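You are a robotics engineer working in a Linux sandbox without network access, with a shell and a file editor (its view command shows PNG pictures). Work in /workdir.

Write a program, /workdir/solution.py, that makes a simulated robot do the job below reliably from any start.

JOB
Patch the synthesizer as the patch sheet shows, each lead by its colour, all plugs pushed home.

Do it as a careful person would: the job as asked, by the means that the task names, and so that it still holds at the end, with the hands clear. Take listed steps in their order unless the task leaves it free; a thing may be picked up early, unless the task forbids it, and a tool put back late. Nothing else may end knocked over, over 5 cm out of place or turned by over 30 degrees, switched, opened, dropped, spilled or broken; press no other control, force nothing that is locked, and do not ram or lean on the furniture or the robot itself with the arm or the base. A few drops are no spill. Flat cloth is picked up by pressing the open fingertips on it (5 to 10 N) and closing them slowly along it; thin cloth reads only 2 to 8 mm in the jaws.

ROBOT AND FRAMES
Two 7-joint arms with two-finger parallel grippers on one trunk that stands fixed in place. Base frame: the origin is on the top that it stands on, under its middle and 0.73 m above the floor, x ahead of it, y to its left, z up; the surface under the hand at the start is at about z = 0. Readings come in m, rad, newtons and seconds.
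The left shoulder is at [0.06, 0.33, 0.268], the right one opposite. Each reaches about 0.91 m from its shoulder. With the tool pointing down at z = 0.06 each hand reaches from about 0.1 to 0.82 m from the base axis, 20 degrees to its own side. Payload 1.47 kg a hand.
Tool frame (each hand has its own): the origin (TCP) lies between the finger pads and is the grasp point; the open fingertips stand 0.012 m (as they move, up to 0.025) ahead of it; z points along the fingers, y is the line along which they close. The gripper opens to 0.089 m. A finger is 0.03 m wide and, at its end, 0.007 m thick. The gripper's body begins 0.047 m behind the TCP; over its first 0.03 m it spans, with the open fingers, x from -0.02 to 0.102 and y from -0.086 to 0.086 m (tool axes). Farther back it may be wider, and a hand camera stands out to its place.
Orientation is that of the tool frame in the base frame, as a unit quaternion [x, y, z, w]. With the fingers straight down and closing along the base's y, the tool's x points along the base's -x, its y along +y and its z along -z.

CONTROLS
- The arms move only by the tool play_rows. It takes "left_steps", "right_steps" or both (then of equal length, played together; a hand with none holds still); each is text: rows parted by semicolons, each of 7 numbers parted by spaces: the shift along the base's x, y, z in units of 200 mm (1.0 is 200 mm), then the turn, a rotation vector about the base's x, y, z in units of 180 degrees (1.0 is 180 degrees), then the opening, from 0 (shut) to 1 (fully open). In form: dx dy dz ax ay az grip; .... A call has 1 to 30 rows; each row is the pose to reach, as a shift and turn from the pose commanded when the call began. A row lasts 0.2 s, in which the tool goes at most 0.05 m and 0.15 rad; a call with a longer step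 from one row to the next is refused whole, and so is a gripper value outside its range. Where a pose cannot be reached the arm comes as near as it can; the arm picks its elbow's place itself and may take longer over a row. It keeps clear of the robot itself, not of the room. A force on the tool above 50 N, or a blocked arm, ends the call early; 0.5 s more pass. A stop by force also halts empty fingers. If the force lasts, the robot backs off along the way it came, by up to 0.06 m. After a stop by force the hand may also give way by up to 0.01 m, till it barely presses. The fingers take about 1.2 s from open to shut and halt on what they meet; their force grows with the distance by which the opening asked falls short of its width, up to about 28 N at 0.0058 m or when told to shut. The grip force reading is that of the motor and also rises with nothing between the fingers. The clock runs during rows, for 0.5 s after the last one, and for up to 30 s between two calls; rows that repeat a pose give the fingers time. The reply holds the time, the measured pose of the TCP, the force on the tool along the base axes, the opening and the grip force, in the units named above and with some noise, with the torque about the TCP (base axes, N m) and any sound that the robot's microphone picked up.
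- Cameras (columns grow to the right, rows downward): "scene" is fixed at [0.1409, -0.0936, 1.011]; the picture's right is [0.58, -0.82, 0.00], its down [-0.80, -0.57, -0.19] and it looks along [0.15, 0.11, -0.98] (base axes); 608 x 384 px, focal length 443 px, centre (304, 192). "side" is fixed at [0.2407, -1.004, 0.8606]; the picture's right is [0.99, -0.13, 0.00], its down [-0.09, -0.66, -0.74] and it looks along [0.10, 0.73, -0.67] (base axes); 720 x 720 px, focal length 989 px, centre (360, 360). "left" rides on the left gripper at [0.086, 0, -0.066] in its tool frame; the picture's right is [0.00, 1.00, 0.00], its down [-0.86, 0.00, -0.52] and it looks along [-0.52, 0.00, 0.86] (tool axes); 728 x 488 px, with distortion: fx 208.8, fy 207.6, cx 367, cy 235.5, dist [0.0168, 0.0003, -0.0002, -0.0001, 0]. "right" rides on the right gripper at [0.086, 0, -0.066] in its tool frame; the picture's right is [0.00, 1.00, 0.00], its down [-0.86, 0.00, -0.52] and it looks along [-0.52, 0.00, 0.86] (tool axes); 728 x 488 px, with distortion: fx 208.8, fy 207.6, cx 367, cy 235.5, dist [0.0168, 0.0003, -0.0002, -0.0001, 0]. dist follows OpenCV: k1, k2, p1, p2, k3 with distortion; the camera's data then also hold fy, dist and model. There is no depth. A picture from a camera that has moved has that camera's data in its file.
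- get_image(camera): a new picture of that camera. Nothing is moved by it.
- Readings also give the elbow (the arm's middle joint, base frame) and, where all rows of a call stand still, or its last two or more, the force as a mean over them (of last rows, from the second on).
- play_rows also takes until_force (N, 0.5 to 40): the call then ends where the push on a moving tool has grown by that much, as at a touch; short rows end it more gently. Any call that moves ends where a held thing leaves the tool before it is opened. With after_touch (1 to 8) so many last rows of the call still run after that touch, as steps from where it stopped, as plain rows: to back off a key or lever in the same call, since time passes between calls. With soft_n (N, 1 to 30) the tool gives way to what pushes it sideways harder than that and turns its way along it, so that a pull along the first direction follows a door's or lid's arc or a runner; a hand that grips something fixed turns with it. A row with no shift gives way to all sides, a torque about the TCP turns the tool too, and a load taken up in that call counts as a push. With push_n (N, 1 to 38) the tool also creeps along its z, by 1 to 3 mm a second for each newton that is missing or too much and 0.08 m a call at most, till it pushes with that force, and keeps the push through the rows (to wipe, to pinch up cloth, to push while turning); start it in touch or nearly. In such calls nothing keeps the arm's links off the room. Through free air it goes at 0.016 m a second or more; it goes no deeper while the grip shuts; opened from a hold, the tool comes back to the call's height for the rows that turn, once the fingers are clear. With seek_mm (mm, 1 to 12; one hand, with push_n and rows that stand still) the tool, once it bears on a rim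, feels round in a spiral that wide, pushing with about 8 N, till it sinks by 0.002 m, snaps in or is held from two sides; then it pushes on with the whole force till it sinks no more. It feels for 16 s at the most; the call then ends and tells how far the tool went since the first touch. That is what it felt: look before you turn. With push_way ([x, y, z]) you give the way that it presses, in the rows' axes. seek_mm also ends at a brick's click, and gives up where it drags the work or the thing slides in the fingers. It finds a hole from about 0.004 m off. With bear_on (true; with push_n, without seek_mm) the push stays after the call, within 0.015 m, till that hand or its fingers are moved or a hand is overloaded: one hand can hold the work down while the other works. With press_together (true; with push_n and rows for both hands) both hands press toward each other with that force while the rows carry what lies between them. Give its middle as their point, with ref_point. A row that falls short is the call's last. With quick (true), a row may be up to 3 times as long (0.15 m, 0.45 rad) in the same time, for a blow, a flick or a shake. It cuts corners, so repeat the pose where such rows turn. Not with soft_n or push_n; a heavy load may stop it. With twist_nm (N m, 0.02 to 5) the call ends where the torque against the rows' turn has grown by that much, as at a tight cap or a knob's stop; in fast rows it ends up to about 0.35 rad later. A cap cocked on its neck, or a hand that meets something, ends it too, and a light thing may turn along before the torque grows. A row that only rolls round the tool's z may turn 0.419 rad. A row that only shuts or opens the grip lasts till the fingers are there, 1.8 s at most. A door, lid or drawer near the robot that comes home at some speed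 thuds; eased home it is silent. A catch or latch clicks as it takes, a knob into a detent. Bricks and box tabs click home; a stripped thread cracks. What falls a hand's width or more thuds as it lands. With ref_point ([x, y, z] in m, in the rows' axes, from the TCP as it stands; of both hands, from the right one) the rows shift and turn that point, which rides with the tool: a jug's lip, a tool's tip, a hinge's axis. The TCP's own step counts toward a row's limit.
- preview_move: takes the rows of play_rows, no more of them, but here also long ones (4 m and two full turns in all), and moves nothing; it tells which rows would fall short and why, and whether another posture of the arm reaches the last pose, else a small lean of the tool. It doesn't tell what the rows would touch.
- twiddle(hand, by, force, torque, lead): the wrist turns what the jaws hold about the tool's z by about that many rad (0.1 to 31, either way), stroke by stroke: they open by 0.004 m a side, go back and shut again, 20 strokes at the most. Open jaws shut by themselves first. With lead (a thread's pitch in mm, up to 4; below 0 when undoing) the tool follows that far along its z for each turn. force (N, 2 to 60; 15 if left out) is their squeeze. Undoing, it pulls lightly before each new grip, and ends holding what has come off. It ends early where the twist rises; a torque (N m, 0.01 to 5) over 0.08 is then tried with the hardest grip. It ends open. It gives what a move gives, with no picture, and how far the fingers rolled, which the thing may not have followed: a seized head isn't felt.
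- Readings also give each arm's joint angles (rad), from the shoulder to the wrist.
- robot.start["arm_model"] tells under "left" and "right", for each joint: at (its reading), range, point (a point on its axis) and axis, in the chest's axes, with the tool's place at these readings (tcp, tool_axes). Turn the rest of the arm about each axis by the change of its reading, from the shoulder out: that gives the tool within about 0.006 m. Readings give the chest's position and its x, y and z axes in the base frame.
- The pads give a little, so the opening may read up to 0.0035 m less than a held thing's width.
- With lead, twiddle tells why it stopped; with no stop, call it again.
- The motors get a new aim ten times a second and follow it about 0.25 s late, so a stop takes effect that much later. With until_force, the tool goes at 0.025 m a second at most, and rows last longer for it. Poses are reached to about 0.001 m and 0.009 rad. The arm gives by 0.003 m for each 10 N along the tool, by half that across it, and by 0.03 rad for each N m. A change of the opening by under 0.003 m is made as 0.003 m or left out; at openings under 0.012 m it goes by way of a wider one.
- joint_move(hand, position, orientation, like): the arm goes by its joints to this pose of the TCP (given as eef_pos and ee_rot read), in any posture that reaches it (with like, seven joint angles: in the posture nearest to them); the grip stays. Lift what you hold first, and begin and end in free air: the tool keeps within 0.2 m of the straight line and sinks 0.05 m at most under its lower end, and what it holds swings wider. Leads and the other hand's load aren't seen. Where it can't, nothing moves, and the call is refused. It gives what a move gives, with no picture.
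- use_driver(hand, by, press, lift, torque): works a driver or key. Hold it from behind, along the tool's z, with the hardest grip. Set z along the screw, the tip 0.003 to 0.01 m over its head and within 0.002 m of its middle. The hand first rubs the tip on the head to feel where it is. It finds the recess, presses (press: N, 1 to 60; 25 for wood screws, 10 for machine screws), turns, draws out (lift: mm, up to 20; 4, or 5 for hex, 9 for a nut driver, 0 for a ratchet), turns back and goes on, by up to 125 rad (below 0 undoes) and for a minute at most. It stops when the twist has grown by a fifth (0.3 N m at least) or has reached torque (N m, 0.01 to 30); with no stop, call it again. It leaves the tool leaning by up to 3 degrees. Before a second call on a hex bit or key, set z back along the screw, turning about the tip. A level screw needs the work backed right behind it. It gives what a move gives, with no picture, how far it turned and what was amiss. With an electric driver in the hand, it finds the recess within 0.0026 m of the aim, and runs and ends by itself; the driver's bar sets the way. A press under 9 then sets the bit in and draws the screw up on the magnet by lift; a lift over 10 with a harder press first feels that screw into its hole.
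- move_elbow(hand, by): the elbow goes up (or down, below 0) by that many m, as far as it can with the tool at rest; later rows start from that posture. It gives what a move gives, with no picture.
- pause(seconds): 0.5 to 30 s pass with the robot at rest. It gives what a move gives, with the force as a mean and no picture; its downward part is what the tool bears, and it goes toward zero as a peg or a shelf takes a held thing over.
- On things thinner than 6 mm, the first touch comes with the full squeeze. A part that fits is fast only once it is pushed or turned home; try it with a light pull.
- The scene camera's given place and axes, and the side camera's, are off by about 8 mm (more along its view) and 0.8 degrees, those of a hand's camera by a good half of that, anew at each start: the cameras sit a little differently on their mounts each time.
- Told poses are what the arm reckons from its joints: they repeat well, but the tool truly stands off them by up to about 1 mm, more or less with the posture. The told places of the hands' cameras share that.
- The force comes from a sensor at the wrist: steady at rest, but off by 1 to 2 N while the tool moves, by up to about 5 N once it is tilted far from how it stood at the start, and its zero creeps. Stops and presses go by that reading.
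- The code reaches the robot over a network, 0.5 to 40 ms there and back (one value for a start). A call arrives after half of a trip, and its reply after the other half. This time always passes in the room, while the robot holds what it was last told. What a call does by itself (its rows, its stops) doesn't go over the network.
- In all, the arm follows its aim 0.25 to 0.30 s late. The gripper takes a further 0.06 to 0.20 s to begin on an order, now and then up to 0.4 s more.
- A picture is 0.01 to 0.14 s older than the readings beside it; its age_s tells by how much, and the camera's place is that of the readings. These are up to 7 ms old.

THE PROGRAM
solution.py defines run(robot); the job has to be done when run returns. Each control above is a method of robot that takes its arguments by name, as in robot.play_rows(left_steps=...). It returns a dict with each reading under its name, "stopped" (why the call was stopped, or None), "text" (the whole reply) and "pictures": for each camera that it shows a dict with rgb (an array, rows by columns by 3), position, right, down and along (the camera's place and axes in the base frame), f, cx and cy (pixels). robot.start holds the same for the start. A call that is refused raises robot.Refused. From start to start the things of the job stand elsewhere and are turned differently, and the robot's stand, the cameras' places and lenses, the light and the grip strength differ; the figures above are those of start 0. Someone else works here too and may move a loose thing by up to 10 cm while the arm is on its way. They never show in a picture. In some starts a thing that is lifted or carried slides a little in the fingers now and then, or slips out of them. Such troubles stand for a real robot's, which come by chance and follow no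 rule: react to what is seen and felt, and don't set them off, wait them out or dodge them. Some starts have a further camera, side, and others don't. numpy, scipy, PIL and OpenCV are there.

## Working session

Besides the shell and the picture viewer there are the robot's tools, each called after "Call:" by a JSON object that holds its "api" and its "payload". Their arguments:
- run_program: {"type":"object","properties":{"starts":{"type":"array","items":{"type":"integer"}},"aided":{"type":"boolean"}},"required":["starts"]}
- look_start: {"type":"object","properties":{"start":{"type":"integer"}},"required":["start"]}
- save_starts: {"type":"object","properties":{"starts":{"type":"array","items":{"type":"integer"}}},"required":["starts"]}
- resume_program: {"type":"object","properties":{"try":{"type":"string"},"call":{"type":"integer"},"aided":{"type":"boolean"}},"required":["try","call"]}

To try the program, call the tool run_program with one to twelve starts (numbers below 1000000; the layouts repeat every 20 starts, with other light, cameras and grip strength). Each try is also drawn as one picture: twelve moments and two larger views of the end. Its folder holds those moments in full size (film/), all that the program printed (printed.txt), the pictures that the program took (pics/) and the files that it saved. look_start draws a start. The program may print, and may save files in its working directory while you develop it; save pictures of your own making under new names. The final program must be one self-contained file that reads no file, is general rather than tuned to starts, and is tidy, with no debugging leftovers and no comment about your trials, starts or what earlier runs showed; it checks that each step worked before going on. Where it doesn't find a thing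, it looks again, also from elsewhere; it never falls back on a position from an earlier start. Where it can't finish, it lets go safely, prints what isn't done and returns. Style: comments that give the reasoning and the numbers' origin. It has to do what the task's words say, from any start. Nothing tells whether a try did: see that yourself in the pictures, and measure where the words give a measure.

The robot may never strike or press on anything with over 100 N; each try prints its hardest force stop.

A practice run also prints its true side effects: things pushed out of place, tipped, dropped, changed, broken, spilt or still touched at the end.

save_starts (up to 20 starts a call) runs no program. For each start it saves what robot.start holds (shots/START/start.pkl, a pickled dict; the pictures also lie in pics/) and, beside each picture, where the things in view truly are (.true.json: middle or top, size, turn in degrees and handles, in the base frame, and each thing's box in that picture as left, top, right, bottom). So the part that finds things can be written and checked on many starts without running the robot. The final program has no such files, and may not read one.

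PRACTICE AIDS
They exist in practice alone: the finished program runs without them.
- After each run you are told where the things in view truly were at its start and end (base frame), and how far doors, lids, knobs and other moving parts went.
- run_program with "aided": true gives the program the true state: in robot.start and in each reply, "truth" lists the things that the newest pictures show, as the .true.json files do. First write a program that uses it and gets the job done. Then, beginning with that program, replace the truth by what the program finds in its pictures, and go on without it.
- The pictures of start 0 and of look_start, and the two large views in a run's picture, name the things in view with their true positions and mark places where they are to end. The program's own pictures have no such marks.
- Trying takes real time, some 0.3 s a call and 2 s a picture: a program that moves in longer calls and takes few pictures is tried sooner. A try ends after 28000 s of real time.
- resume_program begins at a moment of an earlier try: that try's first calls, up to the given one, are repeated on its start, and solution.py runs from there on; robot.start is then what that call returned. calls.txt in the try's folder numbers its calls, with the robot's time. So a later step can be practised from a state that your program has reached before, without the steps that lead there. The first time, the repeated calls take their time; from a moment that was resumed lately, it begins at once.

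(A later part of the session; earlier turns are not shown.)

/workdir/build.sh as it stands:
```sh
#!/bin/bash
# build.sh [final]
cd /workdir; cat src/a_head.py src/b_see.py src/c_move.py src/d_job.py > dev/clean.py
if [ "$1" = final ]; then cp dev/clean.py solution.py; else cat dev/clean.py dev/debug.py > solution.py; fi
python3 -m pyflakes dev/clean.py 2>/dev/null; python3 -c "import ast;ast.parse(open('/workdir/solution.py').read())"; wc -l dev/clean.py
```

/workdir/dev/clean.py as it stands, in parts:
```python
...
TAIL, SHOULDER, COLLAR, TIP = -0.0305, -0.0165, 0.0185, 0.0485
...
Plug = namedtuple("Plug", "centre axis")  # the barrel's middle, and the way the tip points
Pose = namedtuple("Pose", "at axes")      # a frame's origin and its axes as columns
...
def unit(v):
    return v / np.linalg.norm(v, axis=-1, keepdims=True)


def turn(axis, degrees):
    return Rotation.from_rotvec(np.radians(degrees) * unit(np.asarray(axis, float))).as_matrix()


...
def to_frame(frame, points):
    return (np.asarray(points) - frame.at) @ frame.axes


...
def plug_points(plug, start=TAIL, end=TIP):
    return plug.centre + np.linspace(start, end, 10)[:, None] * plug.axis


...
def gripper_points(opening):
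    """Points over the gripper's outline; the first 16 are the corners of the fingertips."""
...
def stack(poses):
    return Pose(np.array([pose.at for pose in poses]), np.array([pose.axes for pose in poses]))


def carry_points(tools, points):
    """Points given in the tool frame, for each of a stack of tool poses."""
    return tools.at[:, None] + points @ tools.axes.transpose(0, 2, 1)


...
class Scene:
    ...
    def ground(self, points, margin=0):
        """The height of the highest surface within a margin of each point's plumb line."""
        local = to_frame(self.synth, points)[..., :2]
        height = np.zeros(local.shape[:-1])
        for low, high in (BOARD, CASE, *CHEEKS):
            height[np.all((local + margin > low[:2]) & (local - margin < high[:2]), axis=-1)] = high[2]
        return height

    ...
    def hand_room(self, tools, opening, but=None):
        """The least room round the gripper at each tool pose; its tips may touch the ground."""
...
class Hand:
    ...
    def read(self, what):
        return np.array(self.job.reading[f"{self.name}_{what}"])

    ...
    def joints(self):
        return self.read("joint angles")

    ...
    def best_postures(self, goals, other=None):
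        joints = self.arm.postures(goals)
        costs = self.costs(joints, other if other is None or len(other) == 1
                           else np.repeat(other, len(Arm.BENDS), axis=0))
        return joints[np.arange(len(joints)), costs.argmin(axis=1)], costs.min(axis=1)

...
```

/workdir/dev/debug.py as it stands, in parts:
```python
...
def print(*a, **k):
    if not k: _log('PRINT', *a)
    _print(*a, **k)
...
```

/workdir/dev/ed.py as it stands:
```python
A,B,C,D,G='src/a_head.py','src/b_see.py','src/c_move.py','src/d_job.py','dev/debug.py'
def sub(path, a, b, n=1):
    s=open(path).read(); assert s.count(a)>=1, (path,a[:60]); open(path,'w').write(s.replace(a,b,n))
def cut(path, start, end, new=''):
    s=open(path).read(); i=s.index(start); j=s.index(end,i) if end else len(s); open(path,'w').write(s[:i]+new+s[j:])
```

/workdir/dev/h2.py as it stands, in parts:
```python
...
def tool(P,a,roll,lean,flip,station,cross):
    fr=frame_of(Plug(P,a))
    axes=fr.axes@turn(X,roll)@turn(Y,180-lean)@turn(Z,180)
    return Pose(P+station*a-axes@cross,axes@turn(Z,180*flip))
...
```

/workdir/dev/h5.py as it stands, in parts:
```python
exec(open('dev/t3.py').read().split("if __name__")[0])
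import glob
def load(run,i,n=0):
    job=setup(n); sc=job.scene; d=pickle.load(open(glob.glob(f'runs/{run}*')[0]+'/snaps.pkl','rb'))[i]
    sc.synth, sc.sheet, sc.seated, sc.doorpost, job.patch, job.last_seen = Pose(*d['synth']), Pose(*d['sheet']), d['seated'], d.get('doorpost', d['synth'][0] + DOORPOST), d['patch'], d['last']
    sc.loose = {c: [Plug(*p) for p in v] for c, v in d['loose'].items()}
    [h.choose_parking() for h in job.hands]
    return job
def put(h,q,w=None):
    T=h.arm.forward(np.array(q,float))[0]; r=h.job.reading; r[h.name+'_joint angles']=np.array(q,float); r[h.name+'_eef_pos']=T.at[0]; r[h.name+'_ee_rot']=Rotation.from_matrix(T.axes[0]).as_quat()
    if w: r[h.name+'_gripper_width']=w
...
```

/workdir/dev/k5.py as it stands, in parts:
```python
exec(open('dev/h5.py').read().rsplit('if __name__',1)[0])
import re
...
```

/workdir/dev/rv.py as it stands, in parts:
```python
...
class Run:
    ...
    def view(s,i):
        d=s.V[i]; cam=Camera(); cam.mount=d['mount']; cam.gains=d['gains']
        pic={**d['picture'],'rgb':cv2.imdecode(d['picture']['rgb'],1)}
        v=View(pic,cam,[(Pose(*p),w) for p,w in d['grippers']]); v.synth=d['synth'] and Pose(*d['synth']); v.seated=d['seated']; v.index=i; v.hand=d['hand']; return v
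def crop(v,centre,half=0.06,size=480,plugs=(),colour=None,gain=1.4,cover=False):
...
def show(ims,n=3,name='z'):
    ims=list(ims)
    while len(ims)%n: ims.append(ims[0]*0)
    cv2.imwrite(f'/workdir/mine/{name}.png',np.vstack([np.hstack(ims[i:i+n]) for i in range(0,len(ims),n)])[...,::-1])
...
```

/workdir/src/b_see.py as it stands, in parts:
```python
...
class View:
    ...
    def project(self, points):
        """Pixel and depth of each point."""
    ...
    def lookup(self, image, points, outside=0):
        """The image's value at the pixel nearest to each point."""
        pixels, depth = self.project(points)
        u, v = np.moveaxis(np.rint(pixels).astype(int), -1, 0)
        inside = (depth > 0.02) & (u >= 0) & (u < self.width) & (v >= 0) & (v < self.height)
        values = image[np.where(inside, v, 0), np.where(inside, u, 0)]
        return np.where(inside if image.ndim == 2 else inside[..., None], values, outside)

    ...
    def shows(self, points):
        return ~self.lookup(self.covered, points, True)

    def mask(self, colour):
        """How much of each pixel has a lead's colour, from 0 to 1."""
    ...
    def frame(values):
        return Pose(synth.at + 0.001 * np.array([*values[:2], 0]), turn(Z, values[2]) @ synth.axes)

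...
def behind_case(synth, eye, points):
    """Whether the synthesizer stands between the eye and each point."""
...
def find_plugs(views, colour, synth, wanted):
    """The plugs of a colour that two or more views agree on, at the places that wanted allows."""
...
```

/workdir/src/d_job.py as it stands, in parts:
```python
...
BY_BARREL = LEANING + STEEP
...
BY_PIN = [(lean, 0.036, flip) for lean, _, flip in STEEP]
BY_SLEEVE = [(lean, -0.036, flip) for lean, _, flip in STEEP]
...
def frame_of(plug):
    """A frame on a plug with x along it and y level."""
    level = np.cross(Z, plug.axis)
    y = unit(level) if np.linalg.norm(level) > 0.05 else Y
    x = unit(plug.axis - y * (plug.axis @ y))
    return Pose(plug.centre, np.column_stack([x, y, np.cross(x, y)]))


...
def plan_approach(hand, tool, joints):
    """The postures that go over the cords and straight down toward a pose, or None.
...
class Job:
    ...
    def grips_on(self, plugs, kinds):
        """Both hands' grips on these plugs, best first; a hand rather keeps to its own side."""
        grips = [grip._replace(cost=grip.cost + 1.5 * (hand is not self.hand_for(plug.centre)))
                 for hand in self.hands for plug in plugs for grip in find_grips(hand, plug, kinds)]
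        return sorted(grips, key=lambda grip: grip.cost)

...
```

```bash
cd /workdir && cat > /tmp/t.py <<'E'
exec(open('dev/rv.py').read())
r=Run('025_start69'); c=np.array([0.258,-0.172,0.018])
show([crop(r.view(i),c,0.11,480) for i in (80,81,82)])
E
python3 /tmp/t.py; cat > /tmp/t2.py <<'E'
exec(open('dev/h5.py').read().rsplit('if __name__',1)[0])
job=load('025_start69',11,9); sc=job.scene
for h in job.hands: put(h,h.parked,0.035)
p=sc.loose['yellow'][0]; print(p, to_frame(sc.synth,plug_points(p)[[0,-1]]))
for kinds,n in ((BY_BARREL,'barrel'),(BY_PIN,'pin'),(BY_SLEEVE,'sleeve')):
    G=job.grips_on([p],kinds); print(n,len(G))
    for g in G[:6]: print('  ',g.hand.name,round(g.cost,2),g.opening,g.joints.round(2),g.tool.axes[:,2].round(2),plan_approach(*g[:3]) is not None)
E
python3 /tmp/t2.py
```

```text
Plug(centre=array([ 0.258, -0.172,  0.018]), axis=array([-0.972, -0.175, -0.154])) [[-0.03  -0.172  0.023]
 [-0.107 -0.185  0.011]]
barrel 0
pin 0
sleeve 0
```

View /workdir/mine/z.png

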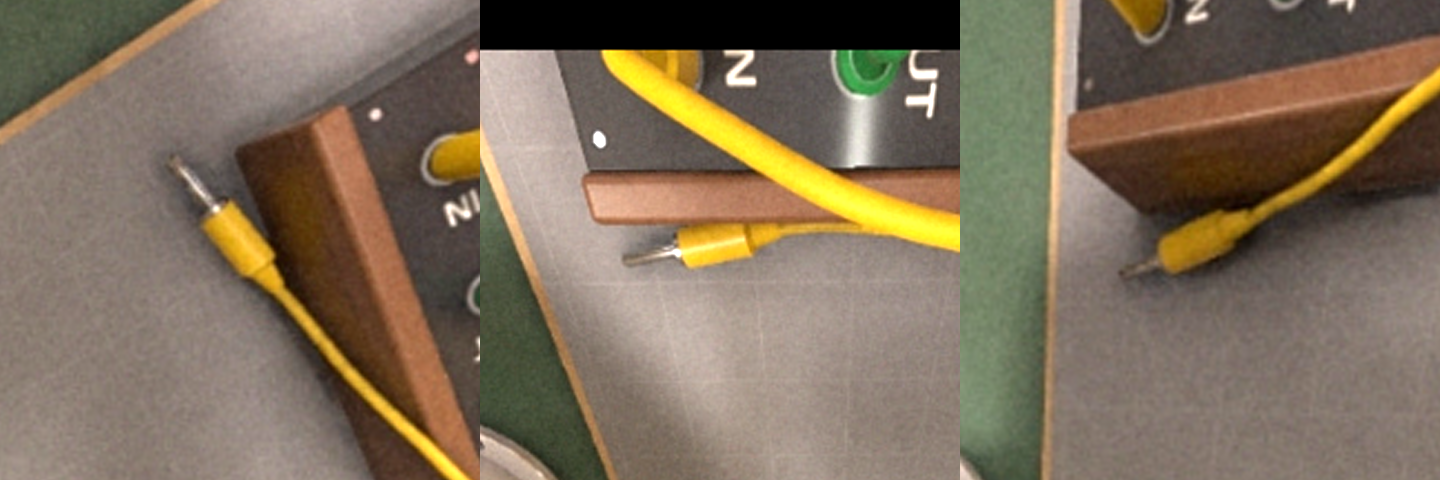

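```bash
cd /workdir && cat > /tmp/t2.py <<'E'
exec(open('dev/h5.py').read().rsplit('if __name__',1)[0])
job=load('025_start69',11,9); sc=job.scene
for h in job.hands: put(h,h.parked,0.035)
plug=sc.loose['yellow'][0]; frame=frame_of(plug); scene=sc
rows=[]
for lean,station,flip,roll,skew,opening in itertools.product((-50,-37,-25,-12,0,12,25),(0.036,0.042),(0,180),(0,-4,4,-10,10),(0,-8,8,-20,20,-35,35),(0.014,)):
    axes = frame.axes @ turn(Z, skew) @ turn(X, roll) @ turn(Y, 180 - lean) @ turn(Z, 180)
    x, slope = -0.0105 * np.clip(lean / 35, -1, 1), np.radians(abs(lean))
    cross = np.array([x, 0, 0.025 - (0.012 - (0.0155 - abs(x)) * np.sin(slope)) / np.cos(slope)])
    tools=stack([Pose(plug.centre + station * plug.axis - axes @ cross, axes @ turn(Z, flip))])
    tips = carry_points(tools, gripper_points(opening)[:16])
    lift = np.maximum((scene.ground(tips, 0.004) + 0.001 - tips[..., 2]).max(axis=1), 0)
    depths = 0.012 - lift * frame.axes[2, 2]
    poses = Pose(tools.at + lift[:, None] * Z, tools.axes)
    room=scene.hand_room(poses, opening, plug)
    if room[0]>0 and depths[0]>-0.002: rows.append((lean,station,flip,roll,skew,depths[0]*1000,room[0]*1000,*[h.best_postures(poses,h.other.parked[None])[1][0] for h in job.hands]))
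np.set_printoptions(precision=2,suppress=True,linewidth=200,threshold=10000)
R=np.array(rows); print(len(R)); R=R[np.argsort(-R[:,5])]; print(R[np.isfinite(R[:,7:]).any(1)][:40]); print(R[:10])
E
python3 /tmp/t2.py
```

```text
42
[[ 12.     0.04   0.    -4.    35.     2.81   0.92   0.42    inf]
 [-50.     0.04 180.     0.   -20.     2.13   1.3    1.06    inf]
 [-37.     0.04 180.     4.   -20.     2.08   0.61   0.36    inf]
 [-37.     0.04   0.     4.   -20.     2.08   0.61   0.36    inf]
 [ 12.     0.04   0.   -10.    35.     1.95   2.17   0.37    inf]
 [ 12.     0.04   0.     0.    35.     1.9    0.87   0.43    inf]
 [-37.     0.04 180.     0.   -20.     1.59   1.43   0.36    inf]
 [-37.     0.04   0.     0.   -20.     1.59   1.43   0.36    inf]
 [-50.     0.04 180.    -4.   -20.     1.25   1.95   0.91    inf]
 [ 12.     0.04   0.   -10.   -35.     0.82   0.42   0.01    inf]
 [ 12.     0.04 180.   -10.   -35.     0.82   0.42   0.01    inf]
 [-25.     0.04 180.     0.   -20.     0.73   0.21   0.7     inf]
 [-25.     0.04   0.     0.   -20.     0.73   0.21   0.7     inf]
 [-37.     0.04   0.    -4.   -20.     0.71   2.05   0.81    inf]
 [-37.     0.04 180.    -4.   -20.     0.71   2.05   0.81    inf]
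 [ 12.     0.04   0.   -10.   -20.     0.5    0.88   0.      inf]
 [ 12.     0.04 180.   -10.   -20.     0.5    0.88   0.      inf]
 [ 25.     0.04 180.    -4.   -35.     0.26   0.12   0.      inf]
 [ 25.     0.04   0.    -4.   -35.     0.26   0.12   0.      inf]
 [-50.     0.04 180.   -10.   -20.     0.05   2.53   1.47    inf]
 [ 12.     0.04   0.   -10.   -35.    -0.09   1.43   0.13    inf]
 [ 12.     0.04 180.   -10.   -35.    -0.09   1.43   0.13    inf]
 [ 25.     0.04 180.   -10.   -20.    -0.42   0.03   0.      inf]
 [ 25.     0.04   0.   -10.   -20.    -0.42   0.03   0.      inf]
 [-37.     0.04   0.   -10.   -20.    -0.48   3.14   2.2     inf]
 [-37.     0.04 180.   -10.   -20.    -0.48   3.14   2.2     inf]
 [ 25.     0.04   0.   -10.   -35.    -0.89   1.32   0.      inf]
 [ 25.     0.04 180.   -10.   -35.    -0.89   1.32   0.      inf]
 [-25.     0.04 180.   -10.   -35.    -1.7    2.63   1.73    inf]
 [-25.     0.04   0.   -10.   -35.    -1.7    2.63   1.73    inf]]
[[ 12.     0.04   0.    -4.    35.     2.81   0.92   0.42    inf]
 [-50.     0.04 180.     4.   -35.     2.43   0.23    inf    inf]
 [-50.     0.04 180.     0.   -20.     2.13   1.3    1.06    inf]
 [-37.     0.04 180.     4.   -20.     2.08   0.61   0.36    inf]
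 [-37.     0.04   0.     4.   -20.     2.08   0.61   0.36    inf]
 [ 12.     0.04   0.   -10.    35.     1.95   2.17   0.37    inf]
 [ 12.     0.04   0.     0.    35.     1.9    0.87   0.43    inf]
 [-50.     0.04 180.    -4.    -8.     1.71   0.28    inf    inf]
 [-37.     0.04 180.     0.   -20.     1.59   1.43   0.36    inf]
 [-37.     0.04   0.     0.   -20.     1.59   1.43   0.36    inf]]
```

```bash
cd /workdir && ./sm 025_start64 | cut -c1-200 | tail -22;  ./sm 025_start67 | cut -c1-200 | tail -9; for s in 8 9 10 11 12 13 14; do ./sg 025_start64 $s "<- (find_loose|choose_grip|take)" 250; done
```

```text
5@699 green g-l regrip OUT5 s x push_home snap 
6@899 blue d-l IN2 s ssnap 
7@1032 blue g-r regrip OUT0 s x push_home snap 
8@1223 yellow d-r IN5 s ssnap 
9@1326 yellow g-l draw_out "A cord has tugged at the hand." 
10@1400 yellow g-r draw_out "A cord has tugged at the hand." 
11@1484 yellow SYNTH MOVED 83 [ 0.0016 -0.0014  0.    ] 0.0027761 g-r draw_out "A cord has tugged at the hand." 
12@1560 yellow g-r "Trouble: something lies under the fingers." 
13@1618 yellow g-l "Trouble: something lies under the fingers." 
14@1676 yellow g-r "Trouble: something lies under the fingers." 
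15@1736 yellow g-l "Trouble: something lies under the fingers." inspect 
16@1826 yellow g-r "Trouble: something lies under the fingers." 
17@1885 yellow g-l "Trouble: something lies under the fingers." 
18@1953 yellow g-r "Trouble: something lies under the fingers." 
19@2022 yellow g-l "Trouble: something lies under the fingers." inspect 
20@2117 yellow g-r "Trouble: something lies under the fingers." 
21@2183 yellow g-l "Trouble: something lies under the fingers." 
22@2249 yellow g-r "Trouble: something lies under the fingers." 
23@2322 yellow g-r "Trouble: something lies under the fingers." inspect 
24@2408 yellow "Trouble: a plug lies where no grip has room." 
25@2435 yellow g-l draw_out 
26@2503 yellow g-l regrip OUT1 s s push_home snap "The left hand is held back on its way up." "The left hand is held back on its way up." inspect "All four leads are patched." END 
6@872 blue g-l regrip OUT0 s s push_home snap 
7@1059 yellow d-r IN5 s ssnap 
8@1177 yellow g-l draw_out "A cord has tugged at the hand." 
9@1246 yellow g-l draw_out "A cord has tugged at the hand." 
10@1316 yellow g-l draw_out "A cord has tugged at the hand." 
11@1386 yellow g-l draw_out "A cord has tugged at the hand." 
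12@1457 yellow g-l draw_out "A cord has tugged at the hand." 
13@1525 yellow g-l draw_out 
14@1595 yellow g-l regrip OUT1 s ssnap inspect "All four leads are patched." END 
<- find_loose 12.5s ['c[ 0.2786 -0.2233 0.0165] ax[-1. -0.015 0. ]', 'c[ 0.2785 -0.1787 0.0141] ax[-1. -0.004 -0.027]']
<- take 11.2s c[ 0.2786 -0.2232 0.0165] ax[-1. -0.021 -0. ]
<- find_loose 14.3s ['c[ 0.2772 -0.1666 0.0152] ax[-0.967 -0.15 -0.206]']
<- choose_grip 0.1s left c[ 0.2772 -0.1666 0.0152] ax[-0.967 -0.15 -0.206] open 0.023 cost 8.61 held [-0.0388 -0. 0.018 ] [0.98 0. 0.21] q [ 1.21 0.49 -0. 1.97 0. 0.67 -1.78]
<- take 24.0s c[ 0.2771 -0.166 0.0152] ax[-0.966 -0.155 -0.206]
<- find_loose 13.9s ['c[ 0.277 -0.1633 0.0134] ax[-0.986 -0.169 -0.007]']
<- choose_grip 0.4s right c[ 0.277 -0.1633 0.0134] ax[-0.986 -0.169 -0.007] open 0.023 cost 6.94 held [0.0406 0. 0.0164] [-0.98 -0. 0.21] q [ 0.65 -0.19 -0. 2.87 0.15 0.65 0.35]
<- take 21.8s c[ 0.2768 -0.1625 0.0134] ax[-0.987 -0.162 -0.007]
<- find_loose 17.0s ['c[ 0.2855 -0.1767 0.0165] ax[-0.971 -0.239 0. ]']
<- choose_grip 0.3s right c[ 0.2855 -0.1767 0.0165] ax[-0.971 -0.239 0. ] open 0.023 cost 5.34 held [-0.0396 -0. 0.0132] [0.98 0. 0.21] q [ 0.89 -0.19 -0.3 2.86 -0.02 0.67 -2.91]
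<- take 18.2s c[ 0.2834 -0.1718 0.0165] ax[-0.927 -0.375 -0.001]
<- find_loose 15.1s ['c[ 0.2782 -0.1761 0.0131] ax[-0.962 -0.271 0.04 ]']
<- choose_grip 0.4s right c[ 0.2782 -0.1761 0.0131] ax[-0.962 -0.271 0.04 ] open 0.023 cost 6.34 held [-0.0408 0. 0.0157] [0.98 0. 0.21] q [ 0.6 -0.17 -0. 2.84 0.12 0.71 -2.92]
<- take TROUBLE something lies under the fingers []
<- find_loose 11.9s ['c[ 0.2783 -0.1762 0.0165] ax[-0.968 -0.252 -0. ]']
<- choose_grip 0.4s left c[ 0.2783 -0.1762 0.0165] ax[-0.968 -0.252 -0. ] open 0.023 cost 8.70 held [ 0.0225 -0. 0.0355] [-0.91 0. -0.42] q [ 1.34 0.52 -0. 1.95 -0.67 0.74 1.98]
<- take TROUBLE something lies under the fingers []
<- find_loose 11.4s ['c[ 0.2772 -0.1755 0.0139] ax[-0.966 -0.256 0.031]']
<- choose_grip 0.4s right c[ 0.2772 -0.1755 0.0139] ax[-0.966 -0.256 0.031] open 0.023 cost 11.08 held [-0.0406 0. 0.0151] [0.98 0. 0.21] q [ 0.6 -0.18 -0. 2.85 0.13 0.7 -2.9 ]
<- take TROUBLE something lies under the fingers []
```

```bash
cd /workdir && ./sg 025_start64 9 "." 190 | awk '/choose_grip/{p=1} p' | tail -32; echo; ./sg 025_start64 12 "." 190 | awk '/choose_grip/{p=1} p' | sed -n 1,24p; for s in 9 10 11 12; do ./sg 025_start64 $s "view" | tr '\n' ' '; echo; done
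```

```text
choose_grip
<- choose_grip 0.1s left c[ 0.2772 -0.1666 0.0152] ax[-0.967 -0.15 -0.206] open 0.023 cost 8.61 held [-0.0388 -0. 0.018 ] [0.98 0. 0.21] q [ 1.21 0.49 -0. 1.97 0. 0.67 -1.78]
take yellow
play_ l #611 t1359 [0.5604, 0.3301, 0.5722] q [-0. -0.45 0. 1.95 0. 0.7 -2.3 ] F [0.1, -0.6, 0.9] w 0.0227 
joint l #612 t1361 [0.5395, 0.0911, 0.4676] q [ 0.45 -0.2 0.01 1.8 0.01 0.96 -2.1 ] F [-0.1, -0.7, 0.4] w 0.0227 
joint l #613 t1362 [0.382, -0.1063, 0.3659] q [ 0.66 0.04 0.28 1.66 -0.02 1.22 -1.88] dq0.28 F [0.0, -0.6, 0.7] w 0.0227 
joint l #614 t1365 [0.2474, -0.1709, 0.3098] q [ 1.19 0.19 0.03 1.57 -0. 1.38 -1.77] F [0.1, -0.6, 0.4] w 0.0227 
joint l #615 t1366 [0.2477, -0.1714, 0.1961] q [ 1.24 0.24 -0.03 1.83 0.01 1.07 -1.78] F [0.1, -0.3, -0.4] w 0.0227 
joint l #616 t1366 [0.2479, -0.1714, 0.1499] q [ 1.23 0.3 -0.02 1.9 0.01 0.95 -1.78] F [0.1, 0.0, 0.3] w 0.0227 
play_ l #617 t1372 [0.2467, -0.1708, 0.0652] q [ 1.21 0.43 0. 1.97 0. 0.74 -1.78] F [-0.1, -0.5, 0.6] w 0.0227 4 
view 77 left [ 0.163 -0.186 0.14 ]
<- fit_plug 0.1s ([77], 'yellow', 'c[ 0.2791 -0.1671 0.0152] ax[-0.965 -0.163 -0.206]', [[1.0, 0.97]])
play_ l #618 t1374 [0.2466, -0.1715, 0.0556] q [ 1.21 0.45 0. 1.97 -0. 0.72 -1.77] F [0.3, -0.6, 0.9] w 0.0227 3 
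play_ l #619 t1377 [0.2471, -0.1711, 0.0351] q [ 1.21 0.49 0.01 1.97 -0.01 0.68 -1.77] F [0.0, 0.0, 1.5] w 0.0227 3 [r12 TOUCH']
play_ l #620 t1378 [0.2471, -0.171, 0.0361] q [ 1.21 0.49 0.01 1.97 -0.01 0.68 -1.77] F [-0.1, -0.4, 0.5] w 0.0227 
play_ l #621 t1380 [0.2471, -0.1709, 0.0361] q [ 1.21 0.49 0. 1.97 -0.01 0.68 -1.76] F [0.1, -0.2, 0.9] w 0.0065 
<- take 24.0s c[ 0.2771 -0.166 0.0152] ax[-0.966 -0.155 -0.206]
TRUTH []
draw_out yellow
play_ l #622 t1382 [0.2255, -0.1665, 0.0585] q [ 1.22 0.42 0.03 2.02 -0.02 0.71 -1.72] F [0.7, -1.3, 1.1] w 0.0065 3.5 [r7 TOUCH']
play_ l #623 t1385 [0.2475, -0.1703, 0.0362] q [ 1.19 0.49 0.02 1.98 -0.02 0.68 -1.75] F [0.2, -0.2, 1.6] w 0.0065 8 
PRINT A cord has tugged at the hand.
play_ l #624 t1386 [0.2475, -0.17, 0.0362] q [ 1.19 0.49 0.03 1.98 -0.02 0.68 -1.75] F [-0.1, -0.6, 1.3] w 0.0065 3 [r3 TOUCH']
play_ l #625 t1387 [0.2476, -0.17, 0.0363] q [ 1.19 0.49 0.03 1.98 -0.02 0.68 -1.75] F [-0.3, -0.7, 0.8] w 0.0202 
play_ l #626 t1392 [0.247, -0.1705, 0.1352] q [ 1.16 0.31 0.06 1.92 -0.02 0.92 -1.75] F [-0.2, -0.9, 0.3] w 0.0202 3 
play_ l #627 t1397 [0.2477, -0.1695, 0.2359] q [ 1.14 0.21 0.08 1.76 -0.02 1.18 -1.75] F [-0.2, -0.7, 0.1] w 0.0202 3 
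play_ l #628 t1400 [0.2477, -0.1699, 0.31] q [ 1.13 0.19 0.09 1.57 -0.02 1.38 -1.75] F [-0.1, -0.2, 0.1] w 0.0202 3 
TRUTH []

choose_grip
<- choose_grip 0.4s right c[ 0.2782 -0.1761 0.0131] ax[-0.962 -0.271 0.04 ] open 0.023 cost 6.34 held [-0.0408 0. 0.0157] [0.98 0. 0.21] q [ 0.6 -0.17 -0. 2.84 0.12 0.71 -2.92]
take yellow
play_ r #724 t1593 [0.5609, -0.3299, 0.572] q [-0.01 -0.45 0. 1.95 0.01 0.69 -2.31] F [0.2, -0.7, -0.2] w 0.0227 
joint r #725 t1594 [0.4048, -0.1951, 0.3829] q [ 0.36 -0.55 -0.01 2.17 0.04 1.28 -2.62] F [0.5, -0.5, -0.5] w 0.0227 
joint r #726 t1596 [0.2515, -0.1837, 0.3132] q [ 0.6 -0.61 -0.01 2.31 0.07 1.68 -2.83] F [0.2, -0.4, 0.1] w 0.0227 
joint r #727 t1597 [0.252, -0.1834, 0.2216] q [ 0.6 -0.59 -0.02 2.56 0.07 1.41 -2.84] F [0.3, -0.4, -0.6] w 0.0227 
joint r #728 t1598 [0.2519, -0.1836, 0.1534] q [ 0.61 -0.51 -0.03 2.71 0.07 1.18 -2.86] F [0.2, -0.3, -0.4] w 0.0227 
play_ r #729 t1603 [0.2534, -0.1823, 0.0684] q [ 0.63 -0.28 -0.04 2.82 0.09 0.84 -2.89] F [1.9, 1.6, 1.5] w 0.023 4 
view 92 right [ 0.193 -0.197 0.15 ]
<- fit_plug 0.1s ([92], 'yellow', 'c[ 0.2796 -0.1766 0.0131] ax[-0.961 -0.273 0.04 ]', [[0.91, 0.9]])
play_ r #730 t1606 [0.2537, -0.1822, 0.0604] q [ 0.63 -0.26 -0.04 2.83 0.1 0.8 -2.9 ] F [1.6, 1.6, 1.2] w 0.023 3 [r7 TOUCH']
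play_ r #731 t1606 [0.2539, -0.1819, 0.0608] q [ 0.63 -0.26 -0.04 2.83 0.1 0.8 -2.9 ] F [1.5, 1.4, 1.0] w 0.023 
<- take TROUBLE something lies under the fingers []
<- plug_in TROUBLE something lies under the fingers 
PRINT Trouble: something lies under the fingers.
let_go yellow
let_go yellow
play_ r #732 t1611 [0.2534, -0.1835, 0.1523] q [ 0.62 -0.51 -0.04 2.71 0.06 1.17 -2.86] F [0.2, -0.2, -0.6] w 0.0227 3 
play_ r #733 t1615 [0.2544, -0.1809, 0.2445] q [ 0.63 -0.6 -0.04 2.5 0.06 1.47 -2.83] F [0.2, -0.1, -0.7] w 0.0227 3 
play_ r #734 t1619 [0.2531, -0.1826, 0.3129] q [ 0.64 -0.61 -0.05 2.32 0.06 1.67 -2.82] F [0.2, -0.2, -0.7] w 0.0227 3 
view 73 right [0.286 0.015 0.413] view 74 right [ 0.251 -0.367 0.239] view 75 right [ 0.232 -0.192 0.276] view 76 right [ 0.428 -0.229 0.305] view 77 left [ 0.163 -0.186 0.14 ] 
view 78 right [0.347 0.013 0.422] view 79 right [ 0.236 -0.259 0.262] view 80 right [ 0.424 -0.169 0.307] view 81 right [ 0.128 -0.078 0.283] view 82 right [ 0.34 -0.155 0.115] 
view 83 right [0.283 0.011 0.412] view 84 right [ 0.26 -0.32 0.237] view 85 right [ 0.335 -0.122 0.275] view 86 right [ 0.118 -0.177 0.28 ] view 87 right [ 0.198 -0.205 0.148] 
view 88 right [0.286 0.015 0.413] view 89 right [ 0.239 -0.266 0.262] view 90 right [ 0.328 -0.115 0.278] view 91 right [ 0.132 -0.083 0.283] view 92 right [ 0.193 -0.197 0.15 ] 
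```

```bash
cd /workdir && cat > /tmp/t.py <<'E'
exec(open('dev/rv.py').read())
r=Run('025_start64'); c=np.array([0.30,-0.16,0.04])
show([crop(r.view(i),c,0.17,480) for i in (74,75,76,89,90,91)])
E
python3 /tmp/t.py
```

```text
(no output)
```

View /workdir/mine/z.png

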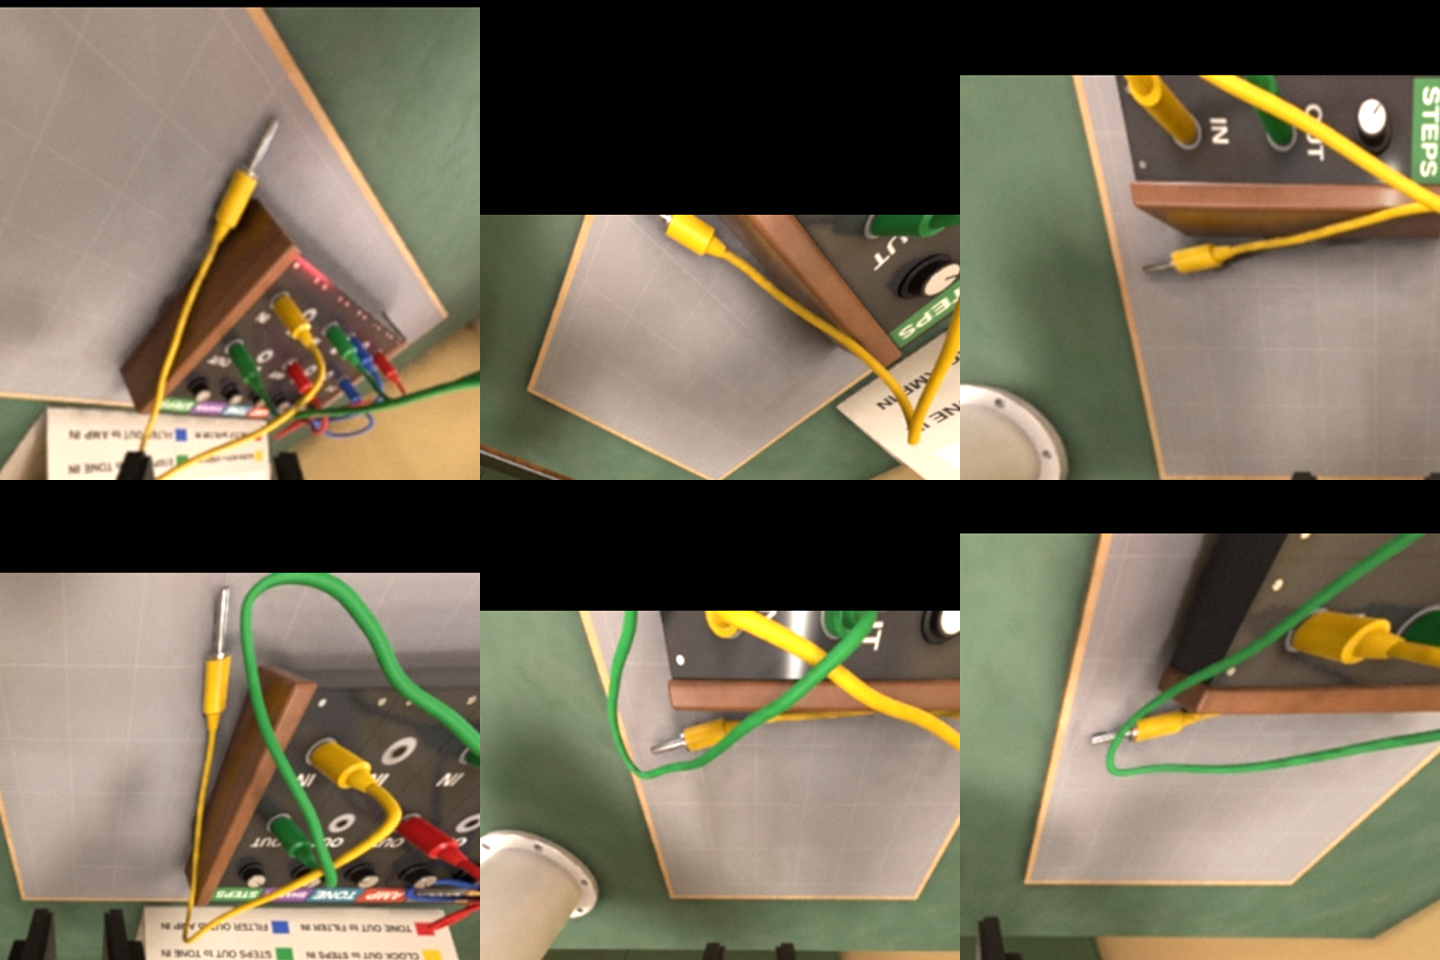

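```bash
cd /workdir && for a in "64 10" "64 11" "64 25" "67 8" "67 9" "67 10" "67 13"; do set -- $a; echo "== $a"; ./sg 025_start$1 $2 "." 170 | awk '/<- choose_grip/{print} /<- take/{p=1;print q} p&&n<6{n++; if(n>2)print} {q=$0}' | sed -E 's/q \[[^]]*\]//' ; done; grep -h "^yellow\|truly, at the end" runs/025_start67/*.txt | head -2 | cut -c1-100
```

```text
== 64 10
<- choose_grip 0.4s right c[ 0.277 -0.1633 0.0134] ax[-0.986 -0.169 -0.007] open 0.023 cost 6.94 held [0.0406 0. 0.0164] [-0.98 -0. 0.21] q [ 0.65 -0.19 -0. 2.87 0.15 0.6
play_ r #658 t1458 [0.2505, -0.1669, 0.0383]  F [1.2, 0.8, 0.7] w 0.0065 
draw_out yellow
play_ r #659 t1462 [0.2932, -0.2093, 0.0602]  F [0.4, 2.7, 0.2] w 0.0065 3.5 
play_ r #660 t1464 [0.307, -0.2195, 0.0614]  F [0.1, 4.6, 0.8] w 0.0065 3.5 [r3 TOUCH']
play_ r #661 t1467 [0.2627, -0.1821, 0.0594]  F [-0.1, -0.5, -0.8] w 0.0065 8 
== 64 11
<- choose_grip 0.3s right c[ 0.2855 -0.1767 0.0165] ax[-0.971 -0.239 0. ] open 0.023 cost 5.34 held [-0.0396 -0. 0.0132] [0.98 0. 0.21] q [ 0.89 -0.19 -0.3 2.86 -0.02 0.6
play_ r #698 t1539 [0.2586, -0.1819, 0.0385]  F [1.5, 1.5, 1.1] w 0.0065 
draw_out yellow
play_ r #699 t1543 [0.275, -0.206, 0.0612]  F [1.1, 3.2, 0.5] w 0.0065 3.5 [r9 TOUCH']
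play_ r #700 t1546 [0.257, -0.1825, 0.038]  F [1.5, 0.9, 3.1] w 0.0065 8 
PRINT A cord has tugged at the hand.
== 64 25
<- choose_grip 0.4s left c[ 0.2769 -0.1761 0.0165] ax[-0.966 -0.259 -0. ] open 0.023 cost 35.31 held [ 0.0225 -0. 0.0355] [-0.91 0. -0.42] q [ 1.34 0.52 -0. 1.95 -0.67 0.
play_ l #1171 t2482 [0.2509, -0.1846, 0.0421]  F [0.6, -0.3, 4.5] w 0.0065 
draw_out yellow
play_ l #1172 t2485 [0.2866, -0.2187, 0.0622]  F [0.3, -0.2, 1.2] w 0.0065 3.5 
play_ l #1173 t2488 [0.2868, -0.2193, 0.0424]  F [0.8, -0.2, 2.1] w 0.0065 3 [r13 TOUCH']
play_ l #1174 t2490 [0.2866, -0.2188, 0.0423]  F [0.7, -0.4, 1.5] w 0.0202 
== 67 8
<- choose_grip 0.2s left c[ 0.269 -0.1876 0.0162] ax[-0.964 -0.203 -0.169] open 0.023 cost 7.77 held [-0.0392 -0. 0.0164] [0.98 0. 0.21] q [ 1.23 0.54 -0. 1.89 0.06 0.72 
play_ l #554 t1225 [0.2398, -0.1942, 0.0361]  F [-0.2, 0.1, 1.2] w 0.0063 
draw_out yellow
play_ l #555 t1228 [0.2222, -0.1909, 0.0583]  F [0.2, -2.4, 0.6] w 0.0063 3.5 [r7 TOUCH']
play_ l #556 t1231 [0.2401, -0.1928, 0.0358]  F [-0.6, -0.9, 3.2] w 0.0063 8 
PRINT A cord has tugged at the hand.
== 67 9
<- choose_grip 0.2s left c[ 0.269 -0.1856 0.0161] ax[-0.965 -0.204 -0.165] open 0.023 cost 7.78 held [-0.0392 -0. 0.0165] [0.98 0. 0.21] q [ 1.23 0.54 -0. 1.89 0.07 0.72 
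play_ l #587 t1296 [0.2396, -0.1925, 0.036]  F [-0.1, -0.1, 1.0] w 0.0063 
draw_out yellow
play_ l #588 t1299 [0.2286, -0.191, 0.0585]  F [0.1, -3.1, 0.6] w 0.0063 3.5 [r6 TOUCH']
play_ l #589 t1301 [0.2396, -0.1913, 0.0358]  F [0.0, -0.4, 2.7] w 0.0063 8 
PRINT A cord has tugged at the hand.
== 67 10
<- choose_grip 0.1s left c[ 0.2689 -0.1842 0.0161] ax[-0.966 -0.193 -0.172] open 0.023 cost 7.84 held [-0.0391 -0. 0.0166] [0.98 0. 0.21] q [ 1.23 0.53 -0. 1.9 0.06 0.71 
play_ l #620 t1367 [0.2388, -0.1902, 0.036]  F [-0.2, -1.1, 1.0] w 0.0063 
draw_out yellow
play_ l #621 t1370 [0.2318, -0.1903, 0.0595]  F [-0.8, -2.7, 1.3] w 0.0063 3.5 [r5 TOUCH']
play_ l #622 t1372 [0.239, -0.1898, 0.0358]  F [-0.1, -4.1, 2.2] w 0.0063 8 
PRINT A cord has tugged at the hand.
== 67 13
<- choose_grip 0.2s left c[ 0.2706 -0.1815 0.0163] ax[-0.974 -0.146 -0.173] open 0.023 cost 7.70 held [-0.0391 0. 0.0163] [0.98 0. 0.21] q [ 1.22 0.53 -0. 1.92 0.05 0.71 
play_ l #720 t1574 [0.2416, -0.1898, 0.036]  F [0.0, -0.5, 1.1] w 0.0063 4 
draw_out yellow
play_ l #721 t1578 [0.2664, -0.2334, 0.0574]  F [-0.5, -0.3, 0.7] w 0.0063 3.5 
play_ l #722 t1581 [0.2662, -0.2339, 0.0357]  F [0.0, -0.7, 1.1] w 0.0063 3 [r14 TOUCH']
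play_ l #723 t1582 [0.2662, -0.2339, 0.0357]  F [0.0, -0.7, 0.7] w 0.0199 
```

```bash
cd /workdir && for d in runs/02[1345]_*; do [ $d = runs/025_start70 ] && continue; grep -h PRINT $d/log.txt | sed -E 's/^\[ *[0-9]+\] PRINT //; s/(red|green|blue|yellow|left|right)/_/g' | sort -u ; done | sort | uniq -c | sort -rn; grep -h -B2 "<- take [0-9]" runs/02[1345]_*/log.txt | grep -o "w 0.00[0-9]*" | sort | uniq -c; grep -h "choose_grip.*held" runs/02[1345]_*/log.txt | awk '{print}' | sed -E 's/.*held \[ *([-0-9.]+) +[-0-9.]+ +([-0-9.]+) *\] \[ *([-0-9.]+).*/\1 \3/' | awk '{s=-$1*$2; print (s>0.02?"pin":(s<-0.02?"sleeve":"barrel"))}' | sort | uniq -c
```

```text
     13 All four leads are patched.
      6 The _ hand is held back on its way up.
      5 A cord has tugged at the hand.
      2 Trouble: a plug lies where no grip has room.
      1 Trouble: the robot refused a move: it found no way there; nothing moved.
      1 Trouble: the plug slipped out of the grip.
      1 Trouble: the cord is caught.
      1 Trouble: the _ plug does not go in.
      1 Trouble: the _ arm was stopped: stopped in row 9 (_ hand): the arm was blocked (forearm on something outside); the commanded pose is now the measu_ one.
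      1 Trouble: the _ arm was stopped: stopped in row 1 (_ hand): the arm was blocked (forearm on something outside); the commanded pose is now the measu_ one.
      1 Trouble: the _ arm was stopped: stopped (_ hand): the force on the tool passed its limit at 50 N (the readings are from after the stop); the commanded pose is now the measu_ one.
      1 Trouble: something lies under the fingers.
      1 Trouble: no loose _ plug is to be seen.
      1 Not done: the plug in the OUT jack 2 is not home.
      1 Not done: no _ plug is in the OUT jack 2.
      1 Looking for the _ lead: the robot refused a move: it found no way there; nothing moved.
      1 Looking for the _ lead: the _ arm was stopped: stopped (_ hand): the arm was blocked; the commanded pose is now the measu_ one.
      1 14
      1 w 0.0036
      1 w 0.004
      1 w 0.0061
     11 w 0.0063
      8 w 0.0064
     15 w 0.0065
      1 w 0.0067
      1 w 0.0092
     80 barrel
     45 pin
      8 sleeve
```

```bash
cd /workdir && python3 - <<'E'
exec(open('dev/ed.py').read())
open(B,'a').write('''
def trace_cord(views, colour, synth, plug):
    """Stretches of a plug's cord, each given as a plug, as far as the views agree on them."""
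    cube = np.array(list(itertools.product(np.linspace(-0.006, 0.006, 9), repeat=3)))
    points = [plug.centre + SHOULDER * plug.axis, plug.centre + TAIL * plug.axis]
    while len(points) < 18:
        near = points[-1] + 0.012 * unit(points[-1] - points[-2]) + cube
        seen = np.array([view.lookup(view.mask(colour), near) > 0.3 for view in views])
        hidden = np.array([~view.shows(near) | behind_case(synth, view.at, near) for view in views])
        near = near[(seen | hidden).all(axis=0) & (seen.sum(axis=0) > 1)]
        if not len(near):
            break
        points.append(near.mean(axis=0))
    return [Plug(b, unit(a - c)) for a, b, c in zip(points[2:], points[3:], points[4:])]

''')
E
tail -c 1200 src/b_see.py | head -12; ./build.sh; cat > /tmp/t.py <<'E'
exec(open('dev/rv.py').read())
import re
ims=[]
for name,idx,c in (('025_start69',(80,81,82),'yellow'),('025_start64',(89,90,91),'yellow'),('025_start64',(74,75,76),'yellow')):
    r=Run(name); vs=[r.view(i) for i in idx]; sy=vs[0].synth
    p=find_plugs(vs,c,sy,lambda P:P[:,2]<0.03)[0]; T=trace_cord(vs,c,sy,p); print(p,len(T)); print(np.array([np.r_[t.centre,t.axis] for t in T]).round(3))
    for v in vs:
        for t in T: cv2.circle(v.rgb,tuple(int(round(a)) for a in v.project(t.centre)[0]),1,(255,0,255),-1)
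        ims.append(crop(v,p.centre+np.array([0.06,0,0.03]),0.15,400))
show(ims)
E
python3 /tmp/t.py
```

```text
 different plugs also cross: a blob can serve only one plug.
        sights = [(view.at, view.at + unit(plug.centre - view.at)) for view in views]
        if not any(segment_distance(plug_points(other, SHOULDER, COLLAR), *sight).min() < 0.006
                   for other in plugs for sight in sights):
            plugs.append(plug)
    return plugs



def trace_cord(views, colour, synth, plug):
    """Stretches of a plug's cord, each given as a plug, as far as the views agree on them."""
    cube = np.array(list(itertools.product(np.linspace(-0.006, 0.006, 9), repeat=3)))
2111 dev/clean.py
Plug(centre=array([ 0.258 , -0.1721,  0.0182]), axis=array([-0.9721, -0.1741, -0.157 ])) 14
[[ 0.311 -0.161  0.027 -0.955 -0.244 -0.167]
 [ 0.322 -0.158  0.029 -0.972 -0.129 -0.196]
 [ 0.333 -0.158  0.032 -0.938 -0.02  -0.346]
 [ 0.343 -0.157  0.037 -0.803 -0.054 -0.593]
 [ 0.351 -0.156  0.045 -0.662 -0.035 -0.749]
 [ 0.358 -0.157  0.054 -0.593  0.051 -0.803]
 [ 0.365 -0.158  0.064 -0.575  0.111 -0.811]
 [ 0.372 -0.159  0.074 -0.568  0.119 -0.814]
 [ 0.379 -0.16   0.083 -0.604  0.022 -0.797]
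 [ 0.386 -0.16   0.092 -0.641 -0.142 -0.754]
 [ 0.394 -0.157  0.101 -0.672 -0.154 -0.724]
 [ 0.402 -0.156  0.109 -0.71  -0.065 -0.701]
 [ 0.41  -0.156  0.117 -0.698 -0.013 -0.716]
 [ 0.418 -0.156  0.126 -0.593  0.022 -0.805]]
Plug(centre=array([ 0.2864, -0.1738,  0.0127]), axis=array([-0.9617, -0.271 ,  0.041 ])) 14
[[ 0.337 -0.164  0.016 -0.994 -0.097 -0.048]
 [ 0.35  -0.161  0.016 -0.988 -0.152 -0.027]
 [ 0.361 -0.16   0.017 -0.988 -0.09  -0.128]
 [ 0.372 -0.159  0.019 -0.969 -0.089 -0.232]
 [ 0.383 -0.158  0.022 -0.958 -0.11  -0.266]
 [ 0.395 -0.156  0.025 -0.949 -0.215 -0.231]
 [ 0.408 -0.152  0.028 -0.957 -0.201 -0.21 ]
 [ 0.418 -0.151  0.031 -0.962  0.019 -0.274]
 [ 0.429 -0.153  0.034 -0.897  0.084 -0.433]
 [ 0.437 -0.153  0.04  -0.773  0.005 -0.635]
 [ 0.446 -0.153  0.048 -0.693 -0.089 -0.715]
 [ 0.455 -0.151  0.058 -0.71  -0.063 -0.702]
 [ 0.463 -0.151  0.065 -0.81   0.104 -0.577]
 [ 0.472 -0.153  0.07  -0.802  0.181 -0.569]]
Plug(centre=array([ 0.2855, -0.1653,  0.0169]), axis=array([-0.9671, -0.1502, -0.2052])) 14
[[ 0.339 -0.158  0.028 -0.974 -0.093 -0.206]
 [ 0.351 -0.157  0.03  -0.962 -0.084 -0.259]
 [ 0.362 -0.156  0.034 -0.948 -0.092 -0.306]
 [ 0.374 -0.154  0.038 -0.932 -0.11  -0.345]
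 [ 0.385 -0.153  0.042 -0.918 -0.124 -0.376]
 [ 0.396 -0.151  0.047 -0.908 -0.111 -0.403]
 [ 0.407 -0.15   0.052 -0.909 -0.078 -0.411]
 [ 0.418 -0.149  0.057 -0.913 -0.069 -0.401]
 [ 0.428 -0.149  0.061 -0.92  -0.081 -0.385]
 [ 0.44  -0.148  0.066 -0.945 -0.125 -0.303]
 [ 0.45  -0.146  0.068 -0.996 -0.012 -0.086]
 [ 0.461 -0.147  0.068 -0.992  0.061  0.113]
 [ 0.472 -0.147  0.066 -0.933 -0.119  0.34 ]
 [ 0.479 -0.145  0.061 -0.589 -0.305  0.749]]
```

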